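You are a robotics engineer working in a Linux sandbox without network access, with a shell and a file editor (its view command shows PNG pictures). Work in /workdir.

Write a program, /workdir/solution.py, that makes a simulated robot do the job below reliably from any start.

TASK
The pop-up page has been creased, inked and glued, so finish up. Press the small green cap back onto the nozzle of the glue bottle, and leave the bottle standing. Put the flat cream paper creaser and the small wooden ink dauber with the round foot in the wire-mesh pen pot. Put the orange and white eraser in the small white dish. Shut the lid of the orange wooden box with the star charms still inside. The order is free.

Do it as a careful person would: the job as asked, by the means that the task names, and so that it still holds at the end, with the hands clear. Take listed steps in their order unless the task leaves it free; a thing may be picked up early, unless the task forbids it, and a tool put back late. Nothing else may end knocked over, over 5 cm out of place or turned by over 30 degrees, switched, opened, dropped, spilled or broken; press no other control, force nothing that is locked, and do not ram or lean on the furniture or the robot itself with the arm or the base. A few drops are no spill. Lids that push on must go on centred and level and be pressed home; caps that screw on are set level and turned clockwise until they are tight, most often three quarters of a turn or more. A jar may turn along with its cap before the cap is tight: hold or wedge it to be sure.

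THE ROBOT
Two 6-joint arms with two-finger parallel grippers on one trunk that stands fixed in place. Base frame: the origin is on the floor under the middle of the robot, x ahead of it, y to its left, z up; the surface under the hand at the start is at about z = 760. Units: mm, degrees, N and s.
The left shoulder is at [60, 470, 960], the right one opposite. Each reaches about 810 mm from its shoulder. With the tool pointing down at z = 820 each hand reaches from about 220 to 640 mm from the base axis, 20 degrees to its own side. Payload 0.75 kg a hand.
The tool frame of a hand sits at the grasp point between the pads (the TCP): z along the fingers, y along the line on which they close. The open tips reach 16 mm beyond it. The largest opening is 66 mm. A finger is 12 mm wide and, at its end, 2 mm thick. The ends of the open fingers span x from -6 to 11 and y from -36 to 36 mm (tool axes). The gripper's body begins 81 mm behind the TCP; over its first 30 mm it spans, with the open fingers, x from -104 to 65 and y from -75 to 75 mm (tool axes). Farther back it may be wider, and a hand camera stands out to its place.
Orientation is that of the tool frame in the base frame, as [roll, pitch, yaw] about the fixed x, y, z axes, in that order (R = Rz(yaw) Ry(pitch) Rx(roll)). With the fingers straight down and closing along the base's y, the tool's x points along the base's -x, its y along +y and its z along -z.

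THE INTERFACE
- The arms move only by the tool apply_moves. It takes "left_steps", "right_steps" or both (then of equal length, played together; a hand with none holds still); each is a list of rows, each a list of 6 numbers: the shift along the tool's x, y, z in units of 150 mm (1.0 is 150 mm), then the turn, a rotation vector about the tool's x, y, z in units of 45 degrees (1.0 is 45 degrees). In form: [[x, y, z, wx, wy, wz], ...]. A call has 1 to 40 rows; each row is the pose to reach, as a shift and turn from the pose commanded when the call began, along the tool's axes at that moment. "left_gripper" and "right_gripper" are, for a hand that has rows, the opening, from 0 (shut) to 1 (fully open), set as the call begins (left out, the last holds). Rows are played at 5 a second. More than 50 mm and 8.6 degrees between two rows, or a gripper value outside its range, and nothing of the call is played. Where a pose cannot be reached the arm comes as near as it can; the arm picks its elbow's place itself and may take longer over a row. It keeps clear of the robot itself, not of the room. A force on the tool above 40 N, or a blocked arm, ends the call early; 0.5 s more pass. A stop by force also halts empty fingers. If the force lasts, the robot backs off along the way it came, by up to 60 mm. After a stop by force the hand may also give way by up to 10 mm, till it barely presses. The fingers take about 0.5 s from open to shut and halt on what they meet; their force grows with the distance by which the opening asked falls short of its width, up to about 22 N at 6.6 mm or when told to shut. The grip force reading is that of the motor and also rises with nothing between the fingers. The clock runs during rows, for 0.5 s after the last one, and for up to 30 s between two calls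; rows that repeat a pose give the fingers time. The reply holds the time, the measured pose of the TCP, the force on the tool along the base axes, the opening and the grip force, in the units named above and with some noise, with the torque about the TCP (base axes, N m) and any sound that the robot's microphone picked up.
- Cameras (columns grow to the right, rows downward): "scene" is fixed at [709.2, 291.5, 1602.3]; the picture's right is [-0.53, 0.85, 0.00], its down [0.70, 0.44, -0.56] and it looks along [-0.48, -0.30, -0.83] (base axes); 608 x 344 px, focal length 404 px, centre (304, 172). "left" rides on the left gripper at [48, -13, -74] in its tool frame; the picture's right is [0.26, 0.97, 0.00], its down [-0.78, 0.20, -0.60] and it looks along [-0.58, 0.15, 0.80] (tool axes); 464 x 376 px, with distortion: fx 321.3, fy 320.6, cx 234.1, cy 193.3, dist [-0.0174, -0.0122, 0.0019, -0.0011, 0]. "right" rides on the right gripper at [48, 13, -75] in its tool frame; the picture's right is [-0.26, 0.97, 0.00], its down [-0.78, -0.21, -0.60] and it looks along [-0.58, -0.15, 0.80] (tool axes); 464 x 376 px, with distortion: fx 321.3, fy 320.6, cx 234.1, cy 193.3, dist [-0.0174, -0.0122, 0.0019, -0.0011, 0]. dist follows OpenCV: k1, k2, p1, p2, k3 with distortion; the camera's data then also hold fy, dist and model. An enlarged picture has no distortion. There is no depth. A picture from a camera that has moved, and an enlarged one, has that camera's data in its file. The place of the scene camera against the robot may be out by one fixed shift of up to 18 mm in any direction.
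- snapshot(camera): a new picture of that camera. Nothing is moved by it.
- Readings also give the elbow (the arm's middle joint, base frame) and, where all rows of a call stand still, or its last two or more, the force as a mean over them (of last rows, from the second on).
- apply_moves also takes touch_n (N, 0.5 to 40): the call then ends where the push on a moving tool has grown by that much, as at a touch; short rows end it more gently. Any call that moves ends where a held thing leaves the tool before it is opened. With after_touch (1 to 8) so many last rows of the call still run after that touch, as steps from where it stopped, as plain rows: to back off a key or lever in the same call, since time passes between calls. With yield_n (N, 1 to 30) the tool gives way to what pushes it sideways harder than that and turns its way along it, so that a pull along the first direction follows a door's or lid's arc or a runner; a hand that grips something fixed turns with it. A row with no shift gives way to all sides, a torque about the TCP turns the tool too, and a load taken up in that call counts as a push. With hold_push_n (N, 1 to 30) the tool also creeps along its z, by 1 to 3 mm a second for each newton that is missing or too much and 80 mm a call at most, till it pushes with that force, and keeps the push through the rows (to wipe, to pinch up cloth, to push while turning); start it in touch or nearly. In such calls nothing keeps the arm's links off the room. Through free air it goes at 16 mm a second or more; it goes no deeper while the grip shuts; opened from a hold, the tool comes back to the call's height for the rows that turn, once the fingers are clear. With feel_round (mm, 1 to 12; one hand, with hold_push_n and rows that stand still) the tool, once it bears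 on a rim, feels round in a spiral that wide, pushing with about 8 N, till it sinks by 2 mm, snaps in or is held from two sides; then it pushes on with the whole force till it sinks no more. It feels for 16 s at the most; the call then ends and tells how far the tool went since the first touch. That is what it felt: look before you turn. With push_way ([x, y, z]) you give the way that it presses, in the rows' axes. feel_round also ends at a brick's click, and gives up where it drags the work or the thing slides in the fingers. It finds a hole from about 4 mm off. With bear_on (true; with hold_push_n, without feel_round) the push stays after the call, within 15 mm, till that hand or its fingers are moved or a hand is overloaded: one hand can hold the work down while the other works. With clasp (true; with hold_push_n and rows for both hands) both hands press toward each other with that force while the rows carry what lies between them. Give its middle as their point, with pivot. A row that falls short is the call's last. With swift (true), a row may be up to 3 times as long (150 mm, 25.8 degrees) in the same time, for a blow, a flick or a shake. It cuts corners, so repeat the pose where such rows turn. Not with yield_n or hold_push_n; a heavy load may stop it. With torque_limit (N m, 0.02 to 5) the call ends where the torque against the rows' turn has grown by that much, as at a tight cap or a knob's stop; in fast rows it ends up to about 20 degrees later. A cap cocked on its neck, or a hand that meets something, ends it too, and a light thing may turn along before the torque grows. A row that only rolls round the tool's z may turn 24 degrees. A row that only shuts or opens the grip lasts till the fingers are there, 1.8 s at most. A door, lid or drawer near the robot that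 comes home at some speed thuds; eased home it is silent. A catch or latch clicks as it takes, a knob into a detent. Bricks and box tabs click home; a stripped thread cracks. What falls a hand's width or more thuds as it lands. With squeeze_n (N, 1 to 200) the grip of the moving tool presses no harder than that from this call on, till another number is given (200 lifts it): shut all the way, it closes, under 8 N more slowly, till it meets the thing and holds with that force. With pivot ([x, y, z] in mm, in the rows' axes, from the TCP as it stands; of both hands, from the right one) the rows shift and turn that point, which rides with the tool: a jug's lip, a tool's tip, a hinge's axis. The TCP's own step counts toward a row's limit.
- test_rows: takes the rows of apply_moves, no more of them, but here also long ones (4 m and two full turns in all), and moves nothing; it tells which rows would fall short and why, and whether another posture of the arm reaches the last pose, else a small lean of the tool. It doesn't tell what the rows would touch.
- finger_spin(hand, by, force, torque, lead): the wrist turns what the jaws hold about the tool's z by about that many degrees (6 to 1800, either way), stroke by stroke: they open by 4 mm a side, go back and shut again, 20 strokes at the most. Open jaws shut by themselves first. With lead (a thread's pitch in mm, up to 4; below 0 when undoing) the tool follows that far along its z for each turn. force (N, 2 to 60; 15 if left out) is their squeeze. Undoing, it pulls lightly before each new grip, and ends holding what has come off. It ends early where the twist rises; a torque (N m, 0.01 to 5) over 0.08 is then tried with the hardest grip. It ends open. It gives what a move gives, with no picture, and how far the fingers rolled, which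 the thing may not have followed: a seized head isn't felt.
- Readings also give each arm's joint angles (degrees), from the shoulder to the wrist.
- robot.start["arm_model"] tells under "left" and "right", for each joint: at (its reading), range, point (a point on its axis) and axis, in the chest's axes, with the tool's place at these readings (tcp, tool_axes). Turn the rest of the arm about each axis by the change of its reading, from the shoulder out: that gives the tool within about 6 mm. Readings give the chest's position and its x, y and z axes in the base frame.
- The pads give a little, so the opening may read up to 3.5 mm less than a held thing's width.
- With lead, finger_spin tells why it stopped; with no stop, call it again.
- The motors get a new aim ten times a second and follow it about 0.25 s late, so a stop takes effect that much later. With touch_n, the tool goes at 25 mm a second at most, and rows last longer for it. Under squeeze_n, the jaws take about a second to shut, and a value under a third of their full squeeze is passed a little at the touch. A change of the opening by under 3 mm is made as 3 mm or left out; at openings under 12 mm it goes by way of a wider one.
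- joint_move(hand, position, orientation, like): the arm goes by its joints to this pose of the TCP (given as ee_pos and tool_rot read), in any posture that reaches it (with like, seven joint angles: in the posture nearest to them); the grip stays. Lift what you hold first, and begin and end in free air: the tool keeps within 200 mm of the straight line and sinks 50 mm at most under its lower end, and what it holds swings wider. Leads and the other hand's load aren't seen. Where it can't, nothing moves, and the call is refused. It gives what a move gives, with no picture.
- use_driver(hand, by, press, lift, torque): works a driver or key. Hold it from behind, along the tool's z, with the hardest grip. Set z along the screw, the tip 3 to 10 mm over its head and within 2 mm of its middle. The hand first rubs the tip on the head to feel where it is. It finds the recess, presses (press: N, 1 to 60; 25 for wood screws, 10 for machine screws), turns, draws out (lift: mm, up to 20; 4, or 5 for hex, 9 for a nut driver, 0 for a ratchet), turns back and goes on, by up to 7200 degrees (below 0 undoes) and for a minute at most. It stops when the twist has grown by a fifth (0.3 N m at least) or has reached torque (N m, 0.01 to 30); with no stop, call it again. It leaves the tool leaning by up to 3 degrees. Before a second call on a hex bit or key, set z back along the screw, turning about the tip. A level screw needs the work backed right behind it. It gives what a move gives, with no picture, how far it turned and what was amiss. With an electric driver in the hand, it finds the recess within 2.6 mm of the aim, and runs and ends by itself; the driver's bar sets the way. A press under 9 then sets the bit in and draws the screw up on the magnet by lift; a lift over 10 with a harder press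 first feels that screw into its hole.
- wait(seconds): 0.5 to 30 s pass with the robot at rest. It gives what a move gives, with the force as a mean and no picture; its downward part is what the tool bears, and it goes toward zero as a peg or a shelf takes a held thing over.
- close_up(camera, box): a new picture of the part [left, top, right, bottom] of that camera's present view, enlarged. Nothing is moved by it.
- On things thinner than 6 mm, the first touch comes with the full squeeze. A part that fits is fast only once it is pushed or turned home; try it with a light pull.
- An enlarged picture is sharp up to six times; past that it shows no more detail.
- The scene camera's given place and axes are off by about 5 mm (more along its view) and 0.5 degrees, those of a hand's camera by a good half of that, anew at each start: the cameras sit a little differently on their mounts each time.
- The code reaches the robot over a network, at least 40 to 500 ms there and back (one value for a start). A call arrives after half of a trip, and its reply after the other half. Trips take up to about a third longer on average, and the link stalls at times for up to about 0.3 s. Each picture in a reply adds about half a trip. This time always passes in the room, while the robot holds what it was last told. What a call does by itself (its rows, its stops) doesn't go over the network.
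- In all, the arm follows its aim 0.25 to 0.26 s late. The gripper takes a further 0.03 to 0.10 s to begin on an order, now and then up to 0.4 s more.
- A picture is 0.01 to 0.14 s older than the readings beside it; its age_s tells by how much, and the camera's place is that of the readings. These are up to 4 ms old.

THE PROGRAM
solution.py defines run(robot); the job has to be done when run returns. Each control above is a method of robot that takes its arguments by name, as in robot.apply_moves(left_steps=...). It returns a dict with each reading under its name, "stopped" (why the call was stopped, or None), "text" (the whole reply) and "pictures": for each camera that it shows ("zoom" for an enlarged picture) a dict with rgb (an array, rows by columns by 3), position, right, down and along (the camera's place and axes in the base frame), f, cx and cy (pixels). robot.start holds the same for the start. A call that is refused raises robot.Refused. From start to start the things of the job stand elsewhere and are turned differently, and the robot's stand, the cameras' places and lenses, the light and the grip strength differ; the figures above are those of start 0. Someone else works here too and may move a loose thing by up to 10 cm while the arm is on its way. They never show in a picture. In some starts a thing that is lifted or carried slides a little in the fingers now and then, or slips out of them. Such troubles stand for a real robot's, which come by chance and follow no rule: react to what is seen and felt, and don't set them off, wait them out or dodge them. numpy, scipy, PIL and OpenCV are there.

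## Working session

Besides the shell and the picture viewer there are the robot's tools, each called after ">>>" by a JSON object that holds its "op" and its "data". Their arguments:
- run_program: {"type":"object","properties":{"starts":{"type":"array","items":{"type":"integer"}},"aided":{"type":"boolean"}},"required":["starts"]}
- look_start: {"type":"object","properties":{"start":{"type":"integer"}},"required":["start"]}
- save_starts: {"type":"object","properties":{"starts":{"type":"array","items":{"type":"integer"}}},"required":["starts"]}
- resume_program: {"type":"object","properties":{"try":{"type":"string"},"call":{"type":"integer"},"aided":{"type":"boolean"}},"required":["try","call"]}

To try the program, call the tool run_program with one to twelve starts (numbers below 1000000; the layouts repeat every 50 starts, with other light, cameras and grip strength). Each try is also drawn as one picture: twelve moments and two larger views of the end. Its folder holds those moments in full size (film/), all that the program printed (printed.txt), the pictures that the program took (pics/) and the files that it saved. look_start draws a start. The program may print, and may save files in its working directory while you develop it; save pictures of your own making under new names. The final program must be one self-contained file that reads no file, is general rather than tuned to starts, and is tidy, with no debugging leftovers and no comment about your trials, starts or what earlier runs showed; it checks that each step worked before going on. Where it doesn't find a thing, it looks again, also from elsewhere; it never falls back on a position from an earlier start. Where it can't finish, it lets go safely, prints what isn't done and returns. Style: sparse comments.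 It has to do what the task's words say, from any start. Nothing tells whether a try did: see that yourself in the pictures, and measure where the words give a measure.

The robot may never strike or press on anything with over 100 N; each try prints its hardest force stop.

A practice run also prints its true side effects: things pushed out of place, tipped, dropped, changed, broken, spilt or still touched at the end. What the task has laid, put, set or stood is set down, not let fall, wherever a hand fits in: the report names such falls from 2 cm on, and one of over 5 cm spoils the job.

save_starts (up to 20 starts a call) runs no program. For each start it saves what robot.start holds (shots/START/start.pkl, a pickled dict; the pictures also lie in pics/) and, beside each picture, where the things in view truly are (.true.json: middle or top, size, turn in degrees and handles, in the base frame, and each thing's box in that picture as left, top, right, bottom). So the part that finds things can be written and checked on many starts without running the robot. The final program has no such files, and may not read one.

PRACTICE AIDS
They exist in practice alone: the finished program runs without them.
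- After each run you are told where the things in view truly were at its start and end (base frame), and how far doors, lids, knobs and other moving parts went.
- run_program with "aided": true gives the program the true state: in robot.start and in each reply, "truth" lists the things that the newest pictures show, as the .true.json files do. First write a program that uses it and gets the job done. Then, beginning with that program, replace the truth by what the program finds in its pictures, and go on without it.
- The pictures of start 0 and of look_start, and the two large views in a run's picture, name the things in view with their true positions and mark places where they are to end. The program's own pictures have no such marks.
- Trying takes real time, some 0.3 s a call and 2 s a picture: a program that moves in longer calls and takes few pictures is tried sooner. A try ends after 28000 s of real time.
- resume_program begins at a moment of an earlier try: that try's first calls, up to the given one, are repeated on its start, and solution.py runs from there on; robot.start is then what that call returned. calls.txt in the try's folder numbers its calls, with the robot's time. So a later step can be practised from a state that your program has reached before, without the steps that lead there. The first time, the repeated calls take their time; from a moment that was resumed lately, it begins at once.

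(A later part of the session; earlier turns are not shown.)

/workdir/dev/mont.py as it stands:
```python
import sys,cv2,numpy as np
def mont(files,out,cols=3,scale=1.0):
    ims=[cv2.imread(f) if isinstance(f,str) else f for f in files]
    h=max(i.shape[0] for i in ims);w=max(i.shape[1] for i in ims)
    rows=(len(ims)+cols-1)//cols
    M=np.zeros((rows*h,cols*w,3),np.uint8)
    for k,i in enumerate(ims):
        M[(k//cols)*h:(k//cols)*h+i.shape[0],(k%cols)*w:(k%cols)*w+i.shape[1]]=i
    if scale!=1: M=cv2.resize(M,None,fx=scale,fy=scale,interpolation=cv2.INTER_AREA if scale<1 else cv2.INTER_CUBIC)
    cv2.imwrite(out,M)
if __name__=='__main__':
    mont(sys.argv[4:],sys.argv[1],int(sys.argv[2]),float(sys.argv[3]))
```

>>> {"op": "run_program", "data": {"starts": [4], "aided": true}}

```text
start 4: the program crashed; ended at 2 s after 3 calls; force stops 0; side effects: none; picture: runs/003_start4/film.png
truly, at the start (base frame, mm): eraser middle [295.0, -124.0, 766.0], turned -173.0 degrees; trinket dish middle [323.0, 27.0, 773.0], turned -175.0 degrees; glue bottle middle [462.0, -125.0, 845.0], turned -30.0 degrees; ink dauber middle [413.0, 314.0, 795.0], turned -38.0 degrees; pen pot middle [434.0, 185.0, 809.0], turned 111.0 degrees; trinket box lid middle [480.0, -230.0, 821.0], turned to 110.0 degrees (shut 0.0, open 110.0); bone folder middle [306.0, 245.0, 763.0], turned -88.0 degrees; wooden trinket box middle [430.0, -230.0, 774.0], turned -90.0 degrees; star charm middle [422.0, -202.0, 765.0], turned -81.0 degrees; star charm middle [439.0, -231.0, 765.0], turned -61.0 degrees; star charm middle [423.0, -260.0, 765.0], turned -41.0 degrees; kelp sticker middle [543.0, -154.0, 774.0], its own corners [[529.0, -125.0, 774.0], [529.0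, -182.0, 774.0], [557.0, -182.0, 774.0], [557.0, -125.0, 774.0]], 100% lying open; glue cap middle [450.0, -30.0, 771.0], turned -90.0 degrees; fair winds sticker middle [576.0, -154.0, 774.0], its own corners [[564.0, -125.0, 774.0], [564.0, -182.0, 774.0], [588.0, -182.0, 774.0], [588.0, -125.0, 774.0]], 100% lying open; sailing boat chipboard shape middle [548.0, 33.0, 775.0], turned -90.0 degrees; starfish sticker middle [571.0, -92.0, 774.0], its own corners [[551.0, -66.0, 774.0], [551.0, -118.0, 774.0], [601.0, -118.0, 774.0], [601.0, -66.0, 774.0]], 100% lying open
truly, at the end (base frame, mm): eraser middle [295.0, -124.0, 766.0], turned -173.0 degrees; trinket dish middle [323.0, 27.0, 773.0], turned -175.0 degrees; glue bottle middle [462.0, -125.0, 845.0], turned -30.0 degrees; ink dauber middle [413.0, 314.0, 795.0], turned -38.0 degrees; pen pot middle [434.0, 185.0, 809.0], turned 111.0 degrees; trinket box lid middle [480.0, -230.0, 821.0], turned to 110.0 degrees (shut 0.0, open 110.0); bone folder middle [306.0, 245.0, 763.0], turned -88.0 degrees; wooden trinket box middle [430.0, -230.0, 774.0], turned -90.0 degrees; star charm middle [422.0, -202.0, 765.0], turned -81.0 degrees; star charm middle [439.0, -231.0, 765.0], turned -61.0 degrees; star charm middle [423.0, -260.0, 765.0], turned -41.0 degrees; kelp sticker middle [543.0, -154.0, 774.0], its own corners [[529.0, -125.0, 774.0], [529.0, -182.0, 774.0], [557.0, -182.0, 774.0], [557.0, -125.0, 774.0]], 100% lying open; glue cap middle [450.0, -30.0, 771.0], turned -90.0 degrees; fair winds sticker middle [576.0, -154.0, 774.0], its own corners [[564.0, -125.0, 774.0], [564.0, -182.0, 774.0], [588.0, -182.0, 774.0], [588.0, -125.0, 774.0]], 100% lying open; sailing boat chipboard shape middle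 [548.0, 33.0, 775.0], turned -90.0 degrees; seahorse chipboard shape middle [560.0, 99.0, 775.0], turned -90.0 degrees
truly, parts that move: trinket box lid turns from 0 (shut) to 110 (open) degrees: 110 at the start, 110 to 110 on the way, 110 at the end
dict_keys(['eraser', 'trinket dish', 'glue bottle', 'ink dauber', 'pen pot', 'trinket box lid', 'bone folder', 'wooden trinket box', 'star charm', 'kelp sticker', 'glue cap', 'fair winds sticker', 'sailing boat chipboard shape', 'starfish sticker'])
Traceback (most recent call last):
  File "solution.py", line 32, in run
    r = robot.close_up(camera='scene', box=[int(u[0]-50), int(u[1]-40), int(u[0]+50), int(u[1]+40)])
Refused: 362 is not a number from 0 to 344
```

```bash
cd /workdir; python3 - <<'E'
s=open('solution.py').read()
s=s.replace("r = robot.close_up(camera='scene', box=[int(u[0]-50), int(u[1]-40), int(u[0]+50), int(u[1]+40)])","u = np.clip(u,[50,40],[558,304]); r = robot.close_up(camera='scene', box=[int(u[0]-50), int(u[1]-40), int(u[0]+50), int(u[1]+40)])")
open('solution.py','w').write(s)
E
```

```text
(no output)
```

>>> {"op": "run_program", "data": {"starts": [4], "aided": true}}

```text
start 4: the program ran to its end; ended at 17 s after 17 calls; force stops 0; side effects: none; picture: runs/004_start4/film.png
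truly, at the start (base frame, mm): eraser middle [295.0, -124.0, 766.0], turned -173.0 degrees; trinket dish middle [323.0, 27.0, 773.0], turned -175.0 degrees; glue bottle middle [462.0, -125.0, 845.0], turned -30.0 degrees; ink dauber middle [413.0, 314.0, 795.0], turned -38.0 degrees; pen pot middle [434.0, 185.0, 809.0], turned 111.0 degrees; trinket box lid middle [480.0, -230.0, 821.0], turned to 110.0 degrees (shut 0.0, open 110.0); bone folder middle [306.0, 245.0, 763.0], turned -88.0 degrees; wooden trinket box middle [430.0, -230.0, 774.0], turned -90.0 degrees; star charm middle [422.0, -202.0, 765.0], turned -81.0 degrees; star charm middle [439.0, -231.0, 765.0], turned -61.0 degrees; star charm middle [423.0, -260.0, 765.0], turned -41.0 degrees; kelp sticker middle [543.0, -154.0, 774.0], its own corners [[529.0, -125.0, 774.0], [529.0, -182.0, 774.0], [557.0, -182.0, 774.0], [557.0, -125.0, 774.0]], 100% lying open; glue cap middle [450.0, -30.0, 771.0], turned -90.0 degrees; fair winds sticker middle [576.0, -154.0, 774.0], its own corners [[564.0, -125.0, 774.0], [564.0, -182.0, 774.0], [588.0, -182.0, 774.0], [588.0, -125.0, 774.0]], 100% lying open; sailing boat chipboard shape middle [548.0, 33.0, 775.0], turned -90.0 degrees; starfish sticker middle [571.0, -92.0, 774.0], its own corners [[551.0, -66.0, 774.0], [551.0, -118.0, 774.0], [601.0, -118.0, 774.0], [601.0, -66.0, 774.0]], 100% lying open
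truly, at the end (base frame, mm): eraser middle [295.0, -124.0, 766.0], turned -173.0 degrees; trinket dish middle [323.0, 27.0, 773.0], turned -175.0 degrees; glue bottle middle [462.0, -125.0, 845.0], turned -30.0 degrees; ink dauber middle [413.0, 314.0, 795.0], turned -38.0 degrees; pen pot middle [434.0, 185.0, 809.0], turned 111.0 degrees; trinket box lid middle [480.0, -230.0, 821.0], turned to 110.0 degrees (shut 0.0, open 110.0); bone folder middle [306.0, 245.0, 763.0], turned -88.0 degrees; glue cap middle [450.0, -30.0, 771.0], turned -90.0 degrees; star charm middle [422.0, -202.0, 765.0], turned -81.0 degrees; kelp sticker middle [543.0, -154.0, 774.0], its own corners [[529.0, -125.0, 774.0], [529.0, -182.0, 774.0], [557.0, -182.0, 774.0], [557.0, -125.0, 774.0]], 100% lying open; wooden trinket box middle [430.0, -230.0, 774.0], turned -90.0 degrees; star charm middle [439.0, -231.0, 765.0], turned -61.0 degrees; starfish sticker middle [571.0, -92.0, 774.0], its own corners [[551.0, -66.0, 774.0], [551.0, -118.0, 774.0], [601.0, -118.0, 774.0], [601.0, -66.0, 774.0]], 100% lying open; fair winds sticker middle [576.0, -154.0, 774.0], its own corners [[564.0, -125.0, 774.0], [564.0, -182.0, 774.0], [588.0, -182.0, 774.0], [588.0, -125.0, 774.0]], 100% lying open; star charm middle [423.0, -260.0, 765.0], turned -41.0 degrees; kelp chipboard shape middle [550.0, -11.0, 775.0], turned -90.0 degrees
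truly, parts that move: trinket box lid turns from 0 (shut) to 110 (open) degrees: 110 at the start, 110 to 110 on the way, 110 at the end
dict_keys(['eraser', 'trinket dish', 'glue bottle', 'ink dauber', 'pen pot', 'trinket box lid', 'bone folder', 'wooden trinket box', 'star charm', 'kelp sticker', 'glue cap', 'fair winds sticker', 'sailing boat chipboard shape', 'starfish sticker'])
4.30 times; it has an f, cx and cy of its own dict_keys(['stopped', 'text', '4.30 times; it has an f, cx and cy of its own', 'truth', 'pictures']) {'position': array([ 859.6,  357.4, 1440. ]), 'right': array([-0.5233,  0.8521,  0.    ]), 'down': array([ 0.5355,  0.3289, -0.7779]), 'along': array([-0.6629, -0.4071, -0.6284]), 'f': 1868.7, 'cx': 308.3, 'cy': -77.4, 'age_s': 0.044, 'rgb': (344, 608, 3)}
go right [ 380.  -80. 1000.] -> [379.4, -80.8, 1002.0] [-179.9, 0.1, 179.8] [-12.9, -17.2, -7.2] None [] 7.6
time_s: 7.6
left_ee_pos: [339.9, 101.0, 1043.3]
left_tool_rot: [179.4, -0.4, 180.0]
left_wrist_force: [0.6, 0.1, 1.6]
left_mean force: [0.99, -1.38, 0.45]
left_moment: [0.17, 0.03, 0.03]
left_width: 66.0
left_grasp_force: 0.1
left_joint angles: [52.8, 21.8, 0.0, 63.0, 0.0, 95.9, 52.7]
left_elbow: [161.0, 336.9, 1215.8]
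right_ee_pos: [379.4, -80.8, 1002.0]
right_tool_rot: [-179.9, 0.1, 179.8]
right_wrist_force: [-12.9, -17.2, -7.2]
right_mean force: [-12.47, -16.15, -7.0]
right_moment: [0.33, -0.18, 0.03]
right_width: 66.0
right_grasp_force: 0.0
right_joint angles: [50.7, 30.6, 0.0, 56.8, -0.1, 92.7, 50.8]
right_elbow: [189.0, -312.0, 1188.2]
right joints allow a turn about the tool's z of: [120.0, -220.0]
chest position: [0.1, 0.1, 960.0]
chest axes: [[1.0, 0.0, 0.0], [0.0, 1.0, 0.0], [0.0, 0.0, 1.0]]
go right [ 380.  -80. 1000.] -> [379.4, -80.3, 1002.2] [180.0, 0.1, 179.8] [-8.9, -10.7, -3.5] None [] 10.2
go right [ 380.  -80. 1000.] -> [379.6, -80.3, 1002.4] [-179.9, 0.3, 179.9] [-6.2, -9.6, -2.7] None [] 12.7
go right [ 432. -125.  980.] -> [430.2, -123.4, 986.4] [179.6, 0.4, 179.9] [1.9, 2.3, 4.3] None [] 15.4
```

```bash
cd /workdir; ls runs/004_start4 runs/004_start4/*/; cat runs/004_start4/calls.txt | cut -c1-200; python3 dev/mont.py dev/m.png 3 1 $(ls runs/004_start4/pics/*zoom*.png | head -8)
```

```text
runs/004_start4:
calls.txt
film
film.png
log.pkl
pics
printed.txt
solution.py

runs/004_start4/film/:
00_0s.png
01_0s.png
02_5s.png
03_5s.png
04_5s.png
05_10s.png
06_10s.png
07_15s.png
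08_15s.png
09_15s.png
10_17s.png
11_17s.png

runs/004_start4/pics/:
000_left.json
000_left.png
000_right.json
000_right.png
000_scene.json
000_scene.png
001_zoom.json
001_zoom.png
002_zoom.json
002_zoom.png
003_zoom.json
003_zoom.png
004_zoom.json
004_zoom.png
005_zoom.json
005_zoom.png
006_zoom.json
006_zoom.png
007_zoom.json
007_zoom.png
008_zoom.json
008_zoom.png
011_right.json
011_right.png
014_right.json
014_right.png
016_right.json
016_right.png
019_right.json
019_right.png
020_zoom.json
020_zoom.png
1 0.2 s close_up
2 0.9 s close_up
3 1.6 s close_up
4 2.2 s close_up
5 3.0 s close_up
6 3.6 s close_up
7 4.3 s close_up
8 5.0 s close_up
9 7.6 s apply_moves
10 8.0 s snapshot
11 10.2 s apply_moves
12 10.7 s snapshot
13 12.7 s apply_moves
14 13.2 s snapshot
15 15.4 s apply_moves
16 15.8 s snapshot
17 16.5 s close_up
```

View /workdir/dev/m.png

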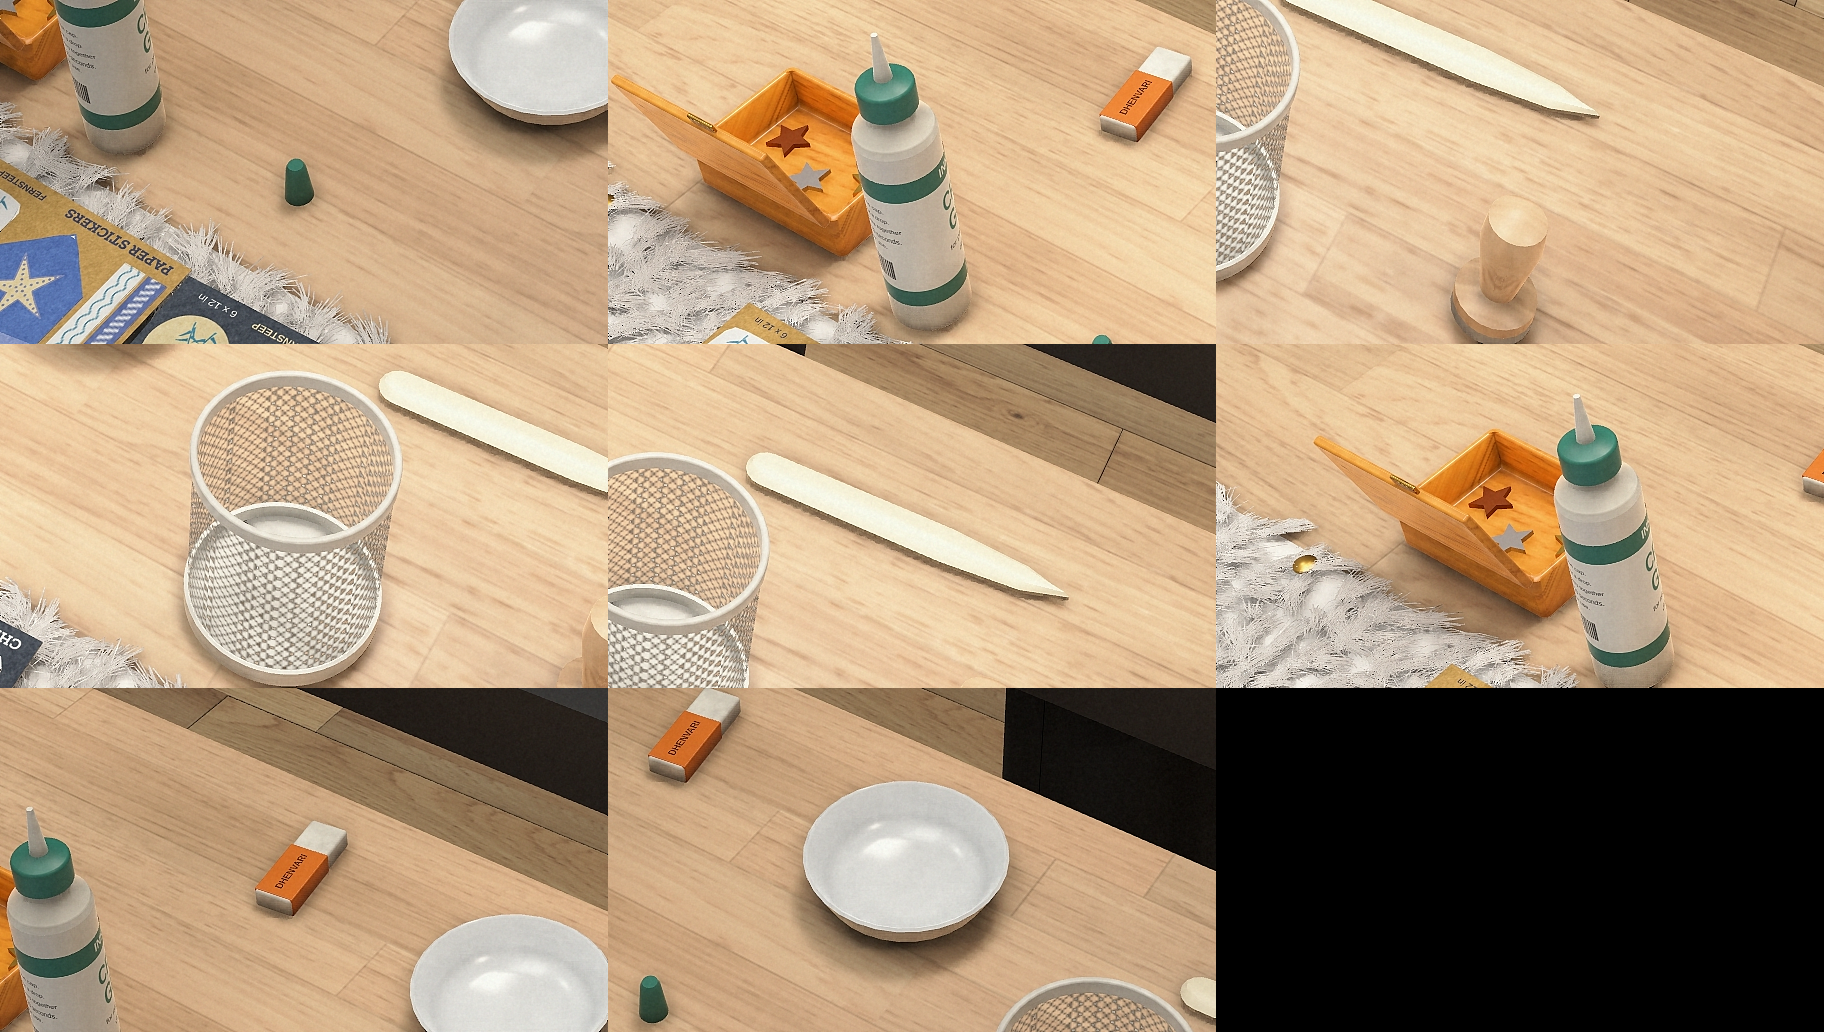

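```bash
cd /workdir; P=runs/004_start4/pics; python3 dev/mont.py dev/m.png 3 1.3 $P/000_left.png $P/011_right.png $P/014_right.png $P/016_right.png $P/019_right.png $P/020_zoom.png; cat $P/020_zoom.json
```

```text
{"position": [381.1, -110.6, 1059.5], "right": [0.2568, 0.9665, 0.0087], "down": [0.7711, -0.2103, 0.6011], "along": [0.5827, -0.1477, -0.7992], "f": 756.4, "cx": 217.5, "cy": 317.2, "age_s": 0.032}
```

View /workdir/dev/m.png

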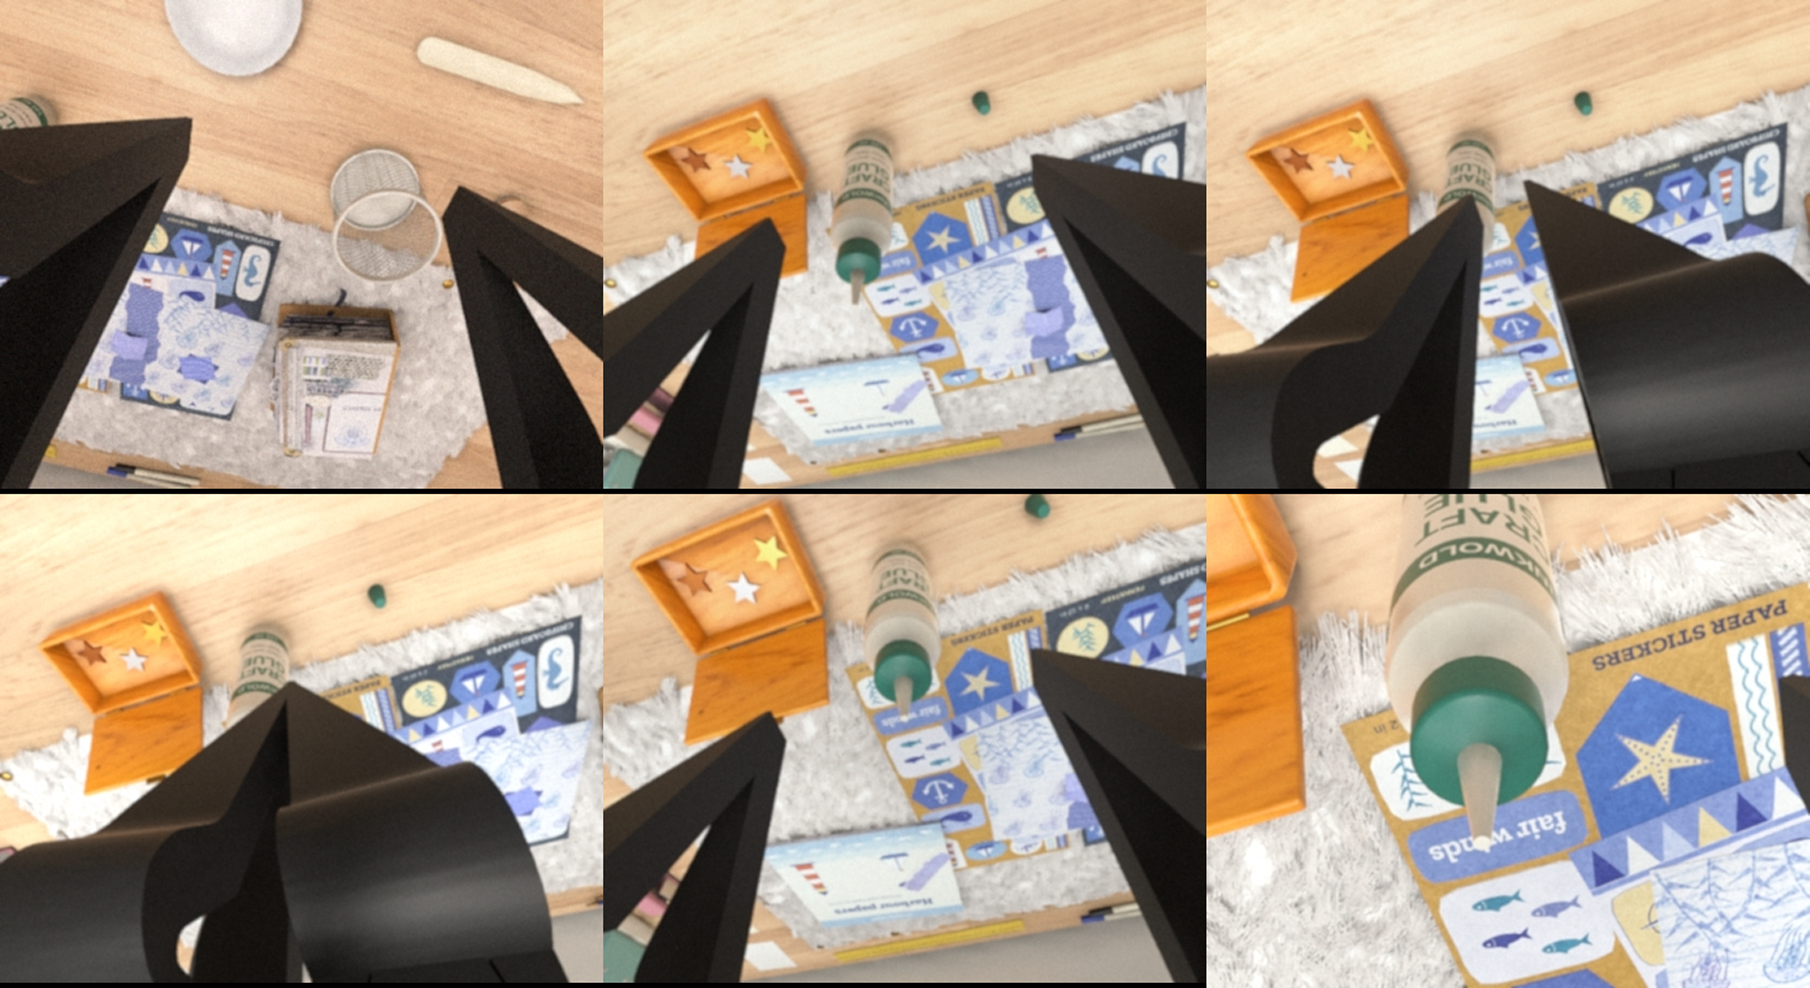

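View /workdir/runs/004_start4/film.png

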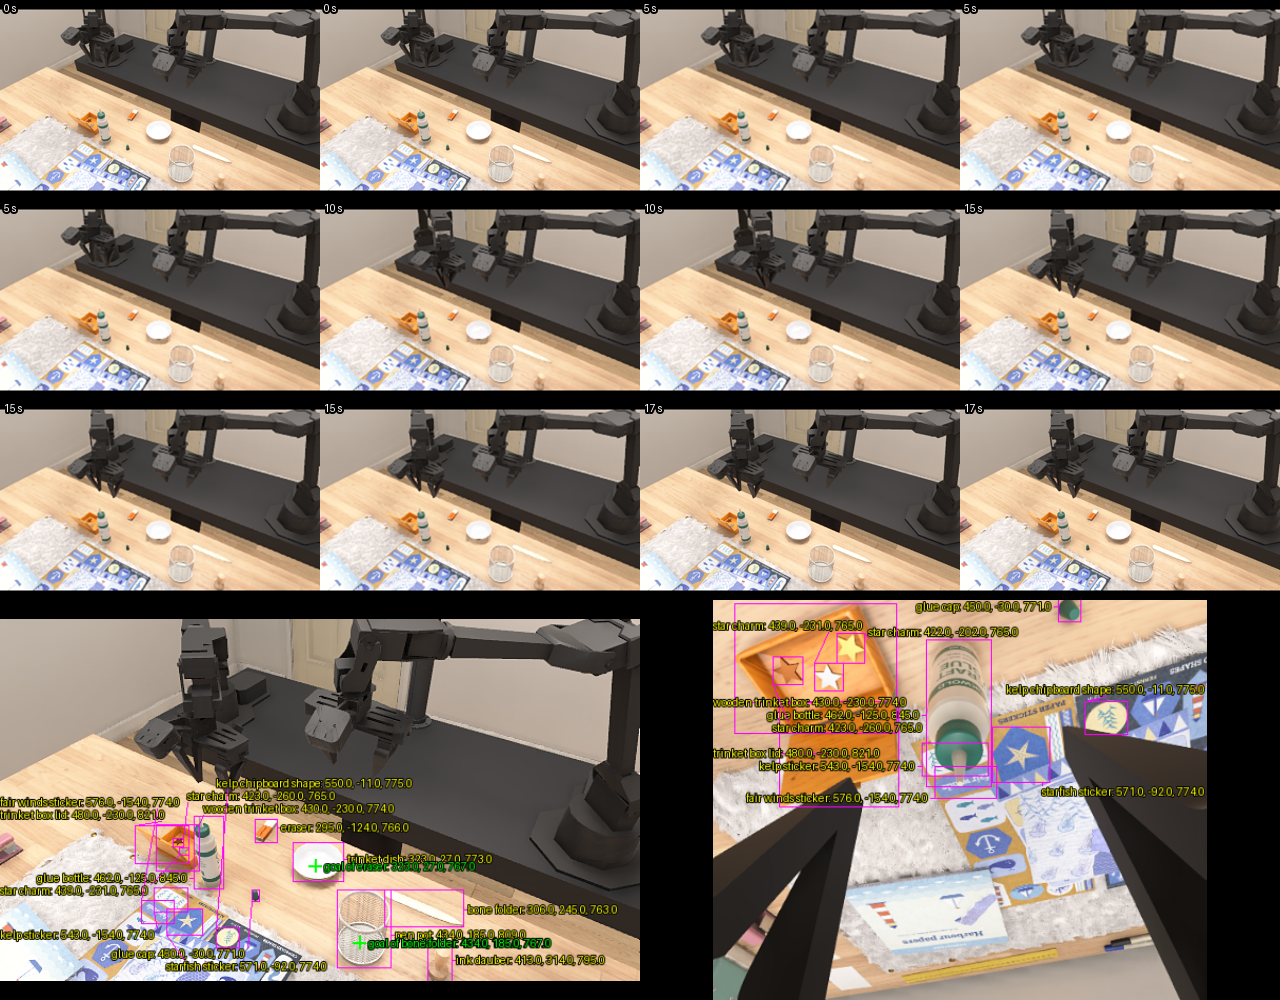

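```bash
cd /workdir; cat > dev/truepose.py <<'E'
import numpy as np, json, pickle
from scipy.optimize import least_squares
from scipy.spatial.transform import Rotation as Rot
def camR(c): 
    R=np.array([c['right'],c['down'],c['along']],float).T
    u,_,v=np.linalg.svd(R); return u@v
def project(c,R,p,P):
    q=(np.asarray(P,float)-p)@R
    x,y=q[...,0]/q[...,2],q[...,1]/q[...,2]
    if 'dist' in c:
        k1,k2,p1,p2,k3=c['dist']; r2=x*x+y*y; g=1+k1*r2+k2*r2*r2+k3*r2**3
        x,y=x*g+2*p1*x*y+p2*(r2+2*x*x),y*g+p1*(r2+2*y*y)+2*p2*x*y
    return np.stack([c['cx']+c['f']*x,c['cy']+c.get('fy',c['f'])*y],-1)
def corners(t):
    if 'corners' in t: return np.array(t['corners'],float)
    if 'size' not in t or t.get('tilt',0)!=0: return None
    a=np.radians(t['yaw']); Rz=np.array([[np.cos(a),-np.sin(a),0],[np.sin(a),np.cos(a),0],[0,0,1]])
    s=np.array(t['size'])/2
    return np.array([np.array(t['centre'])+Rz@(s*[i,j,k]) for i in(-1,1) for j in(-1,1) for k in(-1,1)])
if __name__=='__main__':
  for s in [0,4,7]:
    st=pickle.load(open(f'shots/{s}/start.pkl','rb'))
    for cam in ['scene','right']:
        c=st['pictures'][cam]; R=camR(c); p=c['position']
        for t in json.load(open(f'shots/{s}/pics/000_{cam}.true.json'))['things']:
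            P=corners(t)
            if P is None or 'box' not in t: continue
            u=project(c,R,p,P); b=np.r_[u.min(0),u.max(0)]
            print(s,cam,t['name'],t['box'],np.round(np.array(t['box'])-b,1))
E
python3 dev/truepose.py | head -48
```

```text
0 scene eraser [278, 161, 299, 184] [ 5.8 -3.1  4.7 -3.7]
0 scene trinket dish [307, 196, 351, 235] [ 11.8   2.2   0.8 -12.7]
0 scene glue bottle [212, 194, 238, 239] [16.3  7.6  2.  -7.8]
0 scene ink dauber [365, 303, 383, 325] [ 7.7  3.7  0.7 -5.5]
0 scene pen pot [277, 226, 319, 282] [ 13.9   3.4  -1.4 -10.3]
0 scene bone folder [385, 240, 442, 273] [ 9.1 -0.5  3.8 -7. ]
0 scene wooden trinket box [176, 172, 229, 217] [ 5.7 -3.3  4.4 -5.2]
0 scene star charm [197, 195, 206, 203] [ 6.9 -3.1  4.5 -4.5]
0 scene star charm [192, 185, 201, 192] [ 6.3 -2.1  4.6 -5.8]
0 scene glue cap [265, 240, 271, 248] [ 8.  -1.   4.3 -5. ]
0 scene kelp sticker [182, 237, 210, 260] [ 5.3 -3.8  4.8 -4. ]
0 scene sailing boat chipboard shape [255, 285, 275, 306] [10.4 -0.6  1.4 -7.9]
0 scene fair winds sticker [173, 249, 200, 272] [ 6.1 -4.4  5.4 -3.9]
0 scene seahorse chipboard shape [275, 302, 301, 338] [ 8.5 -1.   2.3 -4.8]
0 right glue bottle [296, 90, 350, 204] [  3.4 -25.4 -25.1 -43.6]
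0 right pen pot [431, 14, 476, 109] [  13.2  -26.4 -113.4  -50.4]
0 right star charm [228, 73, 248, 92] [  4.8 -27.6  -0.7 -34.1]
0 right wooden trinket box [161, 53, 263, 136] [  0.8 -31.8  -0.6 -33.1]
0 right star charm [208, 90, 227, 109] [  5.2 -29.4  -2.5 -35.9]
0 right star charm [179, 83, 198, 101] [  2.8 -30.6  -3.5 -37.1]
0 right glue cap [388, 64, 405, 82] [  5.8 -28.1   2.2 -31.6]
0 right kelp sticker [269, 151, 309, 174] [ -2.3 -27.9  -8.4 -30.1]
0 right fair winds sticker [273, 171, 320, 190] [ -3.2 -28.9   0.2 -30.8]
4 scene eraser [242, 190, 263, 212] [-0.4  1.6 -1.7  0.2]
4 scene trinket dish [278, 212, 326, 249] [  6.9   7.5  -8.9 -10.6]
4 scene glue bottle [184, 187, 212, 256] [ 6.4 10.1 -4.6 -3. ]
4 scene ink dauber [406, 309, 429, 344] [ -0.3  10.1 -11.9  -0.9]
4 scene pen pot [320, 257, 371, 331] [-0.8  5.  -4.6 -1. ]
4 scene bone folder [365, 257, 440, 292] [-1.2  4.2 -5.2 -1.3]
4 scene wooden trinket box [148, 195, 189, 239] [  1.2   1.3 -17.1  -0.5]
4 scene star charm [170, 217, 179, 224] [ 2.4  0.4 -1.8 -1.5]
4 scene star charm [164, 208, 174, 216] [-0.4  1.2 -1.6 -0.8]
4 scene kelp sticker [146, 255, 178, 278] [-1.9  0.  -1.9  0.8]
4 scene glue cap [239, 257, 246, 268] [-0.2  3.5 -4.2 -0.2]
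4 scene fair winds sticker [134, 267, 165, 289] [-1.3 -0.  -1.6  0. ]
4 scene sailing boat chipboard shape [224, 302, 248, 323] [ 2.4  4.1 -7.9 -4.1]
4 scene starfish sticker [158, 275, 192, 300] [ 3.7 -1.6 -3.1 -9. ]
4 right glue bottle [302, 60, 370, 142] [  0.3 -14.2 -45.4 -62.2]
4 right wooden trinket box [163, 33, 273, 129] [ -6.3 -14.   -5.8 -10.5]
4 right star charm [233, 55, 255, 76] [ -2.9  -9.5  -7.8 -17.1]
4 right star charm [213, 77, 233, 96] [ -0.6  -8.8  -8.9 -18.2]
4 right star charm [182, 71, 202, 91] [ -3.5  -8.2 -10.4 -15.6]
4 right kelp sticker [284, 134, 333, 164] [ -1.1 -17.8  -0.5 -16. ]
4 right glue cap [401, 32, 421, 49] [ -3.6 -23.6  -7.2 -28.6]
4 right fair winds sticker [288, 156, 337, 181] [ -1.5 -19.2   1.7 -17.6]
4 right sailing boat chipboard shape [447, 94, 476, 127] [  1.  -23.7 -14.2 -28.8]
7 scene eraser [205, 147, 220, 167] [-5.5 -0.7 -5.1 -1.4]
7 scene trinket dish [262, 177, 305, 212] [  2.8   5.3 -14.5 -12.8]
```

```bash
cd /workdir; cat >> dev/truepose.py <<'E'
E
python3 - <<'E'
s=open('/workdir/dev/truepose.py').read()
s=s[:s.index("if __name__")]
s+='''
PROF={'trinket dish':[(33,0),(50,25),(50,23)],'pen pot':[(40,0),(40,98)],'glue cap':[(7,0),(4,21)],
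 'glue bottle':[(18,0),(19,3),(19,118),(13,128),(13,144),(1.5,170)],'ink dauber':[(16,0),(16,14),(11,64),(7,70)]}
def hull(t):
    n=t['name']
    if n in PROF and t.get('tilt',0)==0:
        a=np.linspace(0,2*np.pi,48,endpoint=False); c=t['centre']
        return np.array([[c[0]+r*np.cos(b),c[1]+r*np.sin(b),t['foot_top_z'][0]+z] for r,z in PROF[n] for b in a])
    if n in('kelp sticker','fair winds sticker','eraser','wooden trinket box'): return corners(t)
    if n=='star charm':
        a=np.linspace(0,2*np.pi,24,endpoint=False); c=t['centre']
        return np.array([[c[0]+10.7*np.cos(b),c[1]+10.7*np.sin(b),c[2]+z] for z in(-1,2) for b in a])
    return None
def solve(c,things,show=False):
    R0=camR(c); p0=np.array(c['position']); h,w=c['rgb'].shape[:2]
    L=[(t,hull(t)) for t in things if 'box' in t and hull(t) is not None]
    def res(x):
        R=Rot.from_rotvec(x[3:],degrees=True).as_matrix()@R0; p=p0+x[:3]; o=[]
        for t,P in L:
            u=project(c,R,p,P); b=np.r_[u.min(0),u.max(0)]; B=np.array(t['box'],float)
            ok=np.array([B[0]>1,B[1]>1,B[2]<w-1,B[3]<h-1])
            o.append((b-B)*ok*(0.4 if t['name']=='star charm' else 1))
        return np.r_[np.concatenate(o),x[:3]/30,x[3:]/10]
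    if len(L)<2: return None
    r=least_squares(res,np.zeros(6),loss='soft_l1',f_scale=0.7)
    if show:
        for (t,_),e in zip(L,r.fun[:-6].reshape(-1,4)): print('   ',t['name'],e.round(1))
    cov=np.linalg.inv(r.jac.T@r.jac)
    return r.x,np.sqrt(np.mean(r.fun[:-6]**2)),len(L),np.sqrt(np.diag(cov))*0.5
if __name__=='__main__':
  np.set_printoptions(suppress=True,linewidth=150)
  for cam in ['scene','right']:
   for s in range(14):
    st=pickle.load(open(f'shots/{s}/start.pkl','rb'))
    c=st['pictures'][cam]
    o=solve(c,json.load(open(f'shots/{s}/pics/000_{cam}.true.json'))['things'],show=s==4)
    if o is None: continue
    x=o[0]; ex=''
    if cam!='scene':
        tcp=np.array(st[cam+'_ee_pos']); d=Rot.from_rotvec(x[3:],degrees=True).apply(tcp-c['position'])+c['position']+x[:3]-tcp; ex=d.round(1)
    print(s,cam,x.round(1),'tcp',ex,'rms',round(o[1],2),o[2],o[3].round(1))
'''
open('/workdir/dev/truepose.py','w').write(s)
E
python3 dev/truepose.py
```

```text
0 scene [  4.7 -10.5  -1.1   0.4  -0.4   0.4] tcp  rms 0.47 11 [4.5 5.3 2.9 0.3 0.3 0.1]
1 scene [-0.3  9.3 13.5 -0.3 -0.1  0.2] tcp  rms 0.45 6 [4.5 2.2 4.9 0.3 0.4 0.1]
2 scene [ 9.4  7.8 11.5  0.1 -0.2 -0. ] tcp  rms 0.57 9 [4.  4.7 3.2 0.3 0.3 0.2]
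3 scene [ 18.7 -10.1  14.6   0.3   0.8   0.2] tcp  rms 0.51 9 [4.  2.1 3.2 0.2 0.3 0.1]
    eraser [-0.7 -0.2  0.7  1. ]
    trinket dish [-0.2 -0.2 -0.2 -0.3]
    glue bottle [-0.2 -0.6  0.1  0.6]
    ink dauber [-0.2  0.2 -0.2  0. ]
    pen pot [ 0.7  0.3 -0.3 -0.5]
    wooden trinket box [-1.9 -0.8 16.1  0.9]
    star charm [-0.7  0.1 -0.2  0.5]
    star charm [ 0.   0.1  0.1 -0.1]
    kelp sticker [ 0.3  0.1  0.1 -0.7]
    glue cap [ 0.6 -0.   0.7  0.3]
    fair winds sticker [-0.3 -0.  -0.4 -0.1]
4 scene [-2.   6.8  4.2  0.2  0.3  0.6] tcp  rms 2.48 11 [3.6 4.  2.8 0.3 0.2 0.2]
5 scene [ 2.8 -6.8  4.9  0.2  0.4  0. ] tcp  rms 2.94 11 [3.6 4.8 2.6 0.3 0.3 0.2]
6 scene [0.3 5.7 3.1 0.2 0.5 0.4] tcp  rms 0.33 8 [7.3 4.7 6.4 0.3 0.3 0.2]
7 scene [-5.3  9.4 -2.2  0.1  0.5  0.2] tcp  rms 0.42 8 [4.6 2.7 3.7 0.2 0.3 0.1]
8 scene [11.4 -5.   3.   0.4  0.3  0. ] tcp  rms 0.47 10 [5.5 4.2 5.7 0.3 0.3 0.2]
9 scene [ 1.3  5.4 -6.5  0.   0.1  0. ] tcp  rms 0.53 9 [3.8 4.  3.3 0.3 0.3 0.2]
10 scene [ 7.6  0.8 11.4 -0.5  0.1 -0.3] tcp  rms 0.4 11 [4.5 3.3 3.5 0.3 0.3 0.1]
11 scene [11.   9.8  5.9  0.1  0.2 -0.1] tcp  rms 0.7 9 [4.5 3.5 4.7 0.3 0.3 0.1]
12 scene [-2.2  1.7  7.6  0.2  0.4 -0.1] tcp  rms 0.46 7 [7.5 3.5 7.7 0.3 0.4 0.1]
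13 scene [-0.1  2.2 -0.7 -0.   0.4 -0.1] tcp  rms 0.61 10 [3.2 3.4 3.4 0.2 0.2 0.2]
0 right [-6.1 10.1  0.9 -3.4 -5.7  0.9] tcp [1.2 6.8 6.8] rms 4.63 9 [1.7 1.9 1.3 0.3 0.3 0.2]
1 right [-1.7  5.1  5.2 -0.6 -0.8 -0.5] tcp [-0.9  4.   5.9] rms 13.75 8 [4.3 2.9 1.7 0.4 0.6 0.2]
2 right [-1.9  7.5  3.3  1.5  0.3 -1.2] tcp [-2.5  8.4  2.7] rms 4.23 9 [2.5 2.3 1.7 0.3 0.4 0.2]
3 right [-3.9  9.4 18.4  2.8  3.5 -3.6] tcp [-9.4 10.2 15.1] rms 2.15 8 [3.  6.2 2.  0.7 0.4 0.2]
    glue bottle [-0.3 -0.3  0.1  1.7]
    wooden trinket box [ 0.6 -2.1  0.3 -2.5]
    star charm [ 0.  -0.7 -1.  -0.7]
    star charm [ 0.2 -0.1 -0.3  0.1]
    star charm [ 1.1 -0.1  0.7 -0.1]
    kelp sticker [-0.3  0.   0.5  1.3]
    glue cap [-2.6  0.1 -3.3 -2.1]
    fair winds sticker [ 1.9  2.6 -0.   3.6]
4 right [27.5 15.7 17.7 -1.1  1.9 -3.4] tcp [24.  11.6 16.5] rms 1.42 8 [3.2 1.6 1.6 0.3 0.5 0.2]
5 right [ 2.9 -4.2  8.4  1.8  1.   1.4] tcp [ 1.8 -0.7  7.2] rms 9.67 10 [3.2 2.  2.  0.3 0.5 0.2]
6 right [ 3.3 11.9 -1.2 -0.2 -1.8 -2.4] tcp [5.  9.6 0.4] rms 10.6 10 [1.8 2.  1.1 0.3 0.3 0.1]
7 right [-2.   9.9 -4.8 -1.  -0.7 -0.6] tcp [-1.2  8.1 -3.9] rms 12.88 8 [4.5 4.1 1.6 0.5 0.6 0.2]
8 right [-42.1  41.6   1.8  -3.8  -5.8  -1.5] tcp [-35.3  35.5   8. ] rms 1.28 5 [18.  16.4  6.5  2.2  2.7  0.5]
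9 right [ 1.4 -4.9  4.5  1.9  2.5  1.8] tcp [-1.4 -1.   2.1] rms 8.91 9 [2.3 1.6 1.4 0.2 0.4 0.1]
10 right [113.9 -18.2  34.7   1.7  18.4   1.5] tcp [ 88.2 -14.9  23. ] rms 9.42 9 [6.7 5.3 1.5 0.7 1.  0.3]
11 right [-2.   5.1  0.9 -0.3 -0.5  1.2] tcp [-1.1  5.8  1.4] rms 12.78 10 [1.3 1.9 0.9 0.3 0.2 0.2]
12 right [60.6 -5.7 23.1 -3.9  5.1  2. ] tcp [54.4 -9.3 20.1] rms 9.83 8 [3.6 7.3 3.2 1.  0.5 0.4]
13 right [-3.5  1.3  6.9  4.1  2.1 -0.7] tcp [-6.3  6.1  4.4] rms 6.63 9 [1.8 1.3 1.  0.2 0.3 0.1]
```

```bash
cd /workdir; cat > dev/lib0.py <<'E'
import numpy as np, pickle, cv2
from scipy.spatial.transform import Rotation as Rot
np.set_printoptions(suppress=True, precision=1, linewidth=160)
def R_of(rpy): return Rot.from_euler('xyz', rpy, degrees=True).as_matrix()
def rot(ax, a): return Rot.from_euler(ax, a, degrees=True).as_matrix()
DOWN = R_of([180,0,180])
def ori(yaw=0, tilt=0, roll=0): return rot('z',yaw) @ rot('y',-tilt) @ rot('x',roll) @ DOWN
class Arm:
    def __init__(s, robot, side):
        s.robot, s.side = robot, side
        s.p = np.array(robot.start[side+'_ee_pos']); s.R = R_of(robot.start[side+'_tool_rot'])
    def go(s, p, R=None, grip=None, hold=2, step=30, quiet=False, **kw):
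        p = np.array(p, float); R = s.R if R is None else R
        d = s.R.T @ (p - s.p); w = Rot.from_matrix(s.R.T @ R).as_rotvec(degrees=True)
        n = int(max(1, np.ceil(np.linalg.norm(d)/step), np.ceil(np.linalg.norm(w)/7)))
        rows = [list(d*k/n/150)+list(w*k/n/45) for k in range(1, n+1)]
        rows += rows[-1:]*hold
        a = {s.side+'_steps': rows}
        if grip is not None: a[s.side+'_gripper'] = grip
        r = s.robot.apply_moves(**a, **kw)
        s.p, s.R = p, R
        e = Rot.from_matrix(R_of(r[s.side+'_tool_rot']) @ R.T).as_rotvec(degrees=True)
        if not quiet: print('go', s.side[0], p, 'err', np.array(r[s.side+'_ee_pos'])-p, e, 'F', r[s.side+'_wrist_force'], r['stopped'] or '', r['time_s'])
        return r
def proj(c, P):
    d = np.array(P)-c['position']
    z = d@c['along']
    return np.array([c['cx']+c['f']*(d@c['right'])/z, c['cy']+c['f']*(d@c['down'])/z])
def zoom_at(robot, cam, c, P, k):
    h, w = c['rgb'].shape[:2]
    hw = np.array([w, h])/2/k
    u = np.clip(proj(c, P), hw, np.array([w, h])-hw)
    return robot.close_up(camera=cam, box=[float(v) for v in np.r_[u-hw, u+hw]])
E
cat > dev/exp1.py <<'E'
def run(robot):
    log = {'start': robot.start, 'scene': [], 'hand': []}
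    c = robot.start['pictures']['scene']
    L, Rr = Arm(robot,'left'), Arm(robot,'right')
    L.go([200,450,1100]); Rr.go([200,-450,1100])
    log['scene'].append(robot.snapshot(camera='scene'))
    for x in (300,480):
        for y in (-280,-100,80,260,420):
            log['scene'].append(zoom_at(robot,'scene',c,[x,y,760],3.5))
    for A, sg in ((Rr,-1),(L,1)):
        for (x,y,z,yaw,tilt) in [(330,130,1040,0,0),(250,130,1040,0,0),(400,130,1040,0,0),(400,0,1040,0,0),(300,0,1040,0,0),(300,280,1040,0,0),(400,280,1040,0,0),
              (330,130,1040,0,0),(330,130,1000,0,-25),(330,130,1000,0,20),(400,130,1000,-45,0),(400,130,1000,-90,0),(400,130,1000,45,0),(400,130,1000,90,0),(330,130,1040,0,0),
              (450,100,1000,-45,30),(450,100,1000,-45,45),(330,130,1040,0,0),(330,330,950,0,0),(330,330,880,0,0),(330,330,840,0,0),(330,330,1040,0,0)]:
            if sg>0 and z<900: x=290
            r = A.go([x,sg*y,z], ori(sg*yaw,tilt))
            log['hand'].append((A.side,(x,sg*y,z,sg*yaw,tilt),r,robot.snapshot(camera=A.side)))
        A.go([200,sg*450,1100])
    pickle.dump(log, open('log.pkl','wb'))
E
cat dev/lib0.py dev/exp1.py > solution.py
```

```text
(no output)
```

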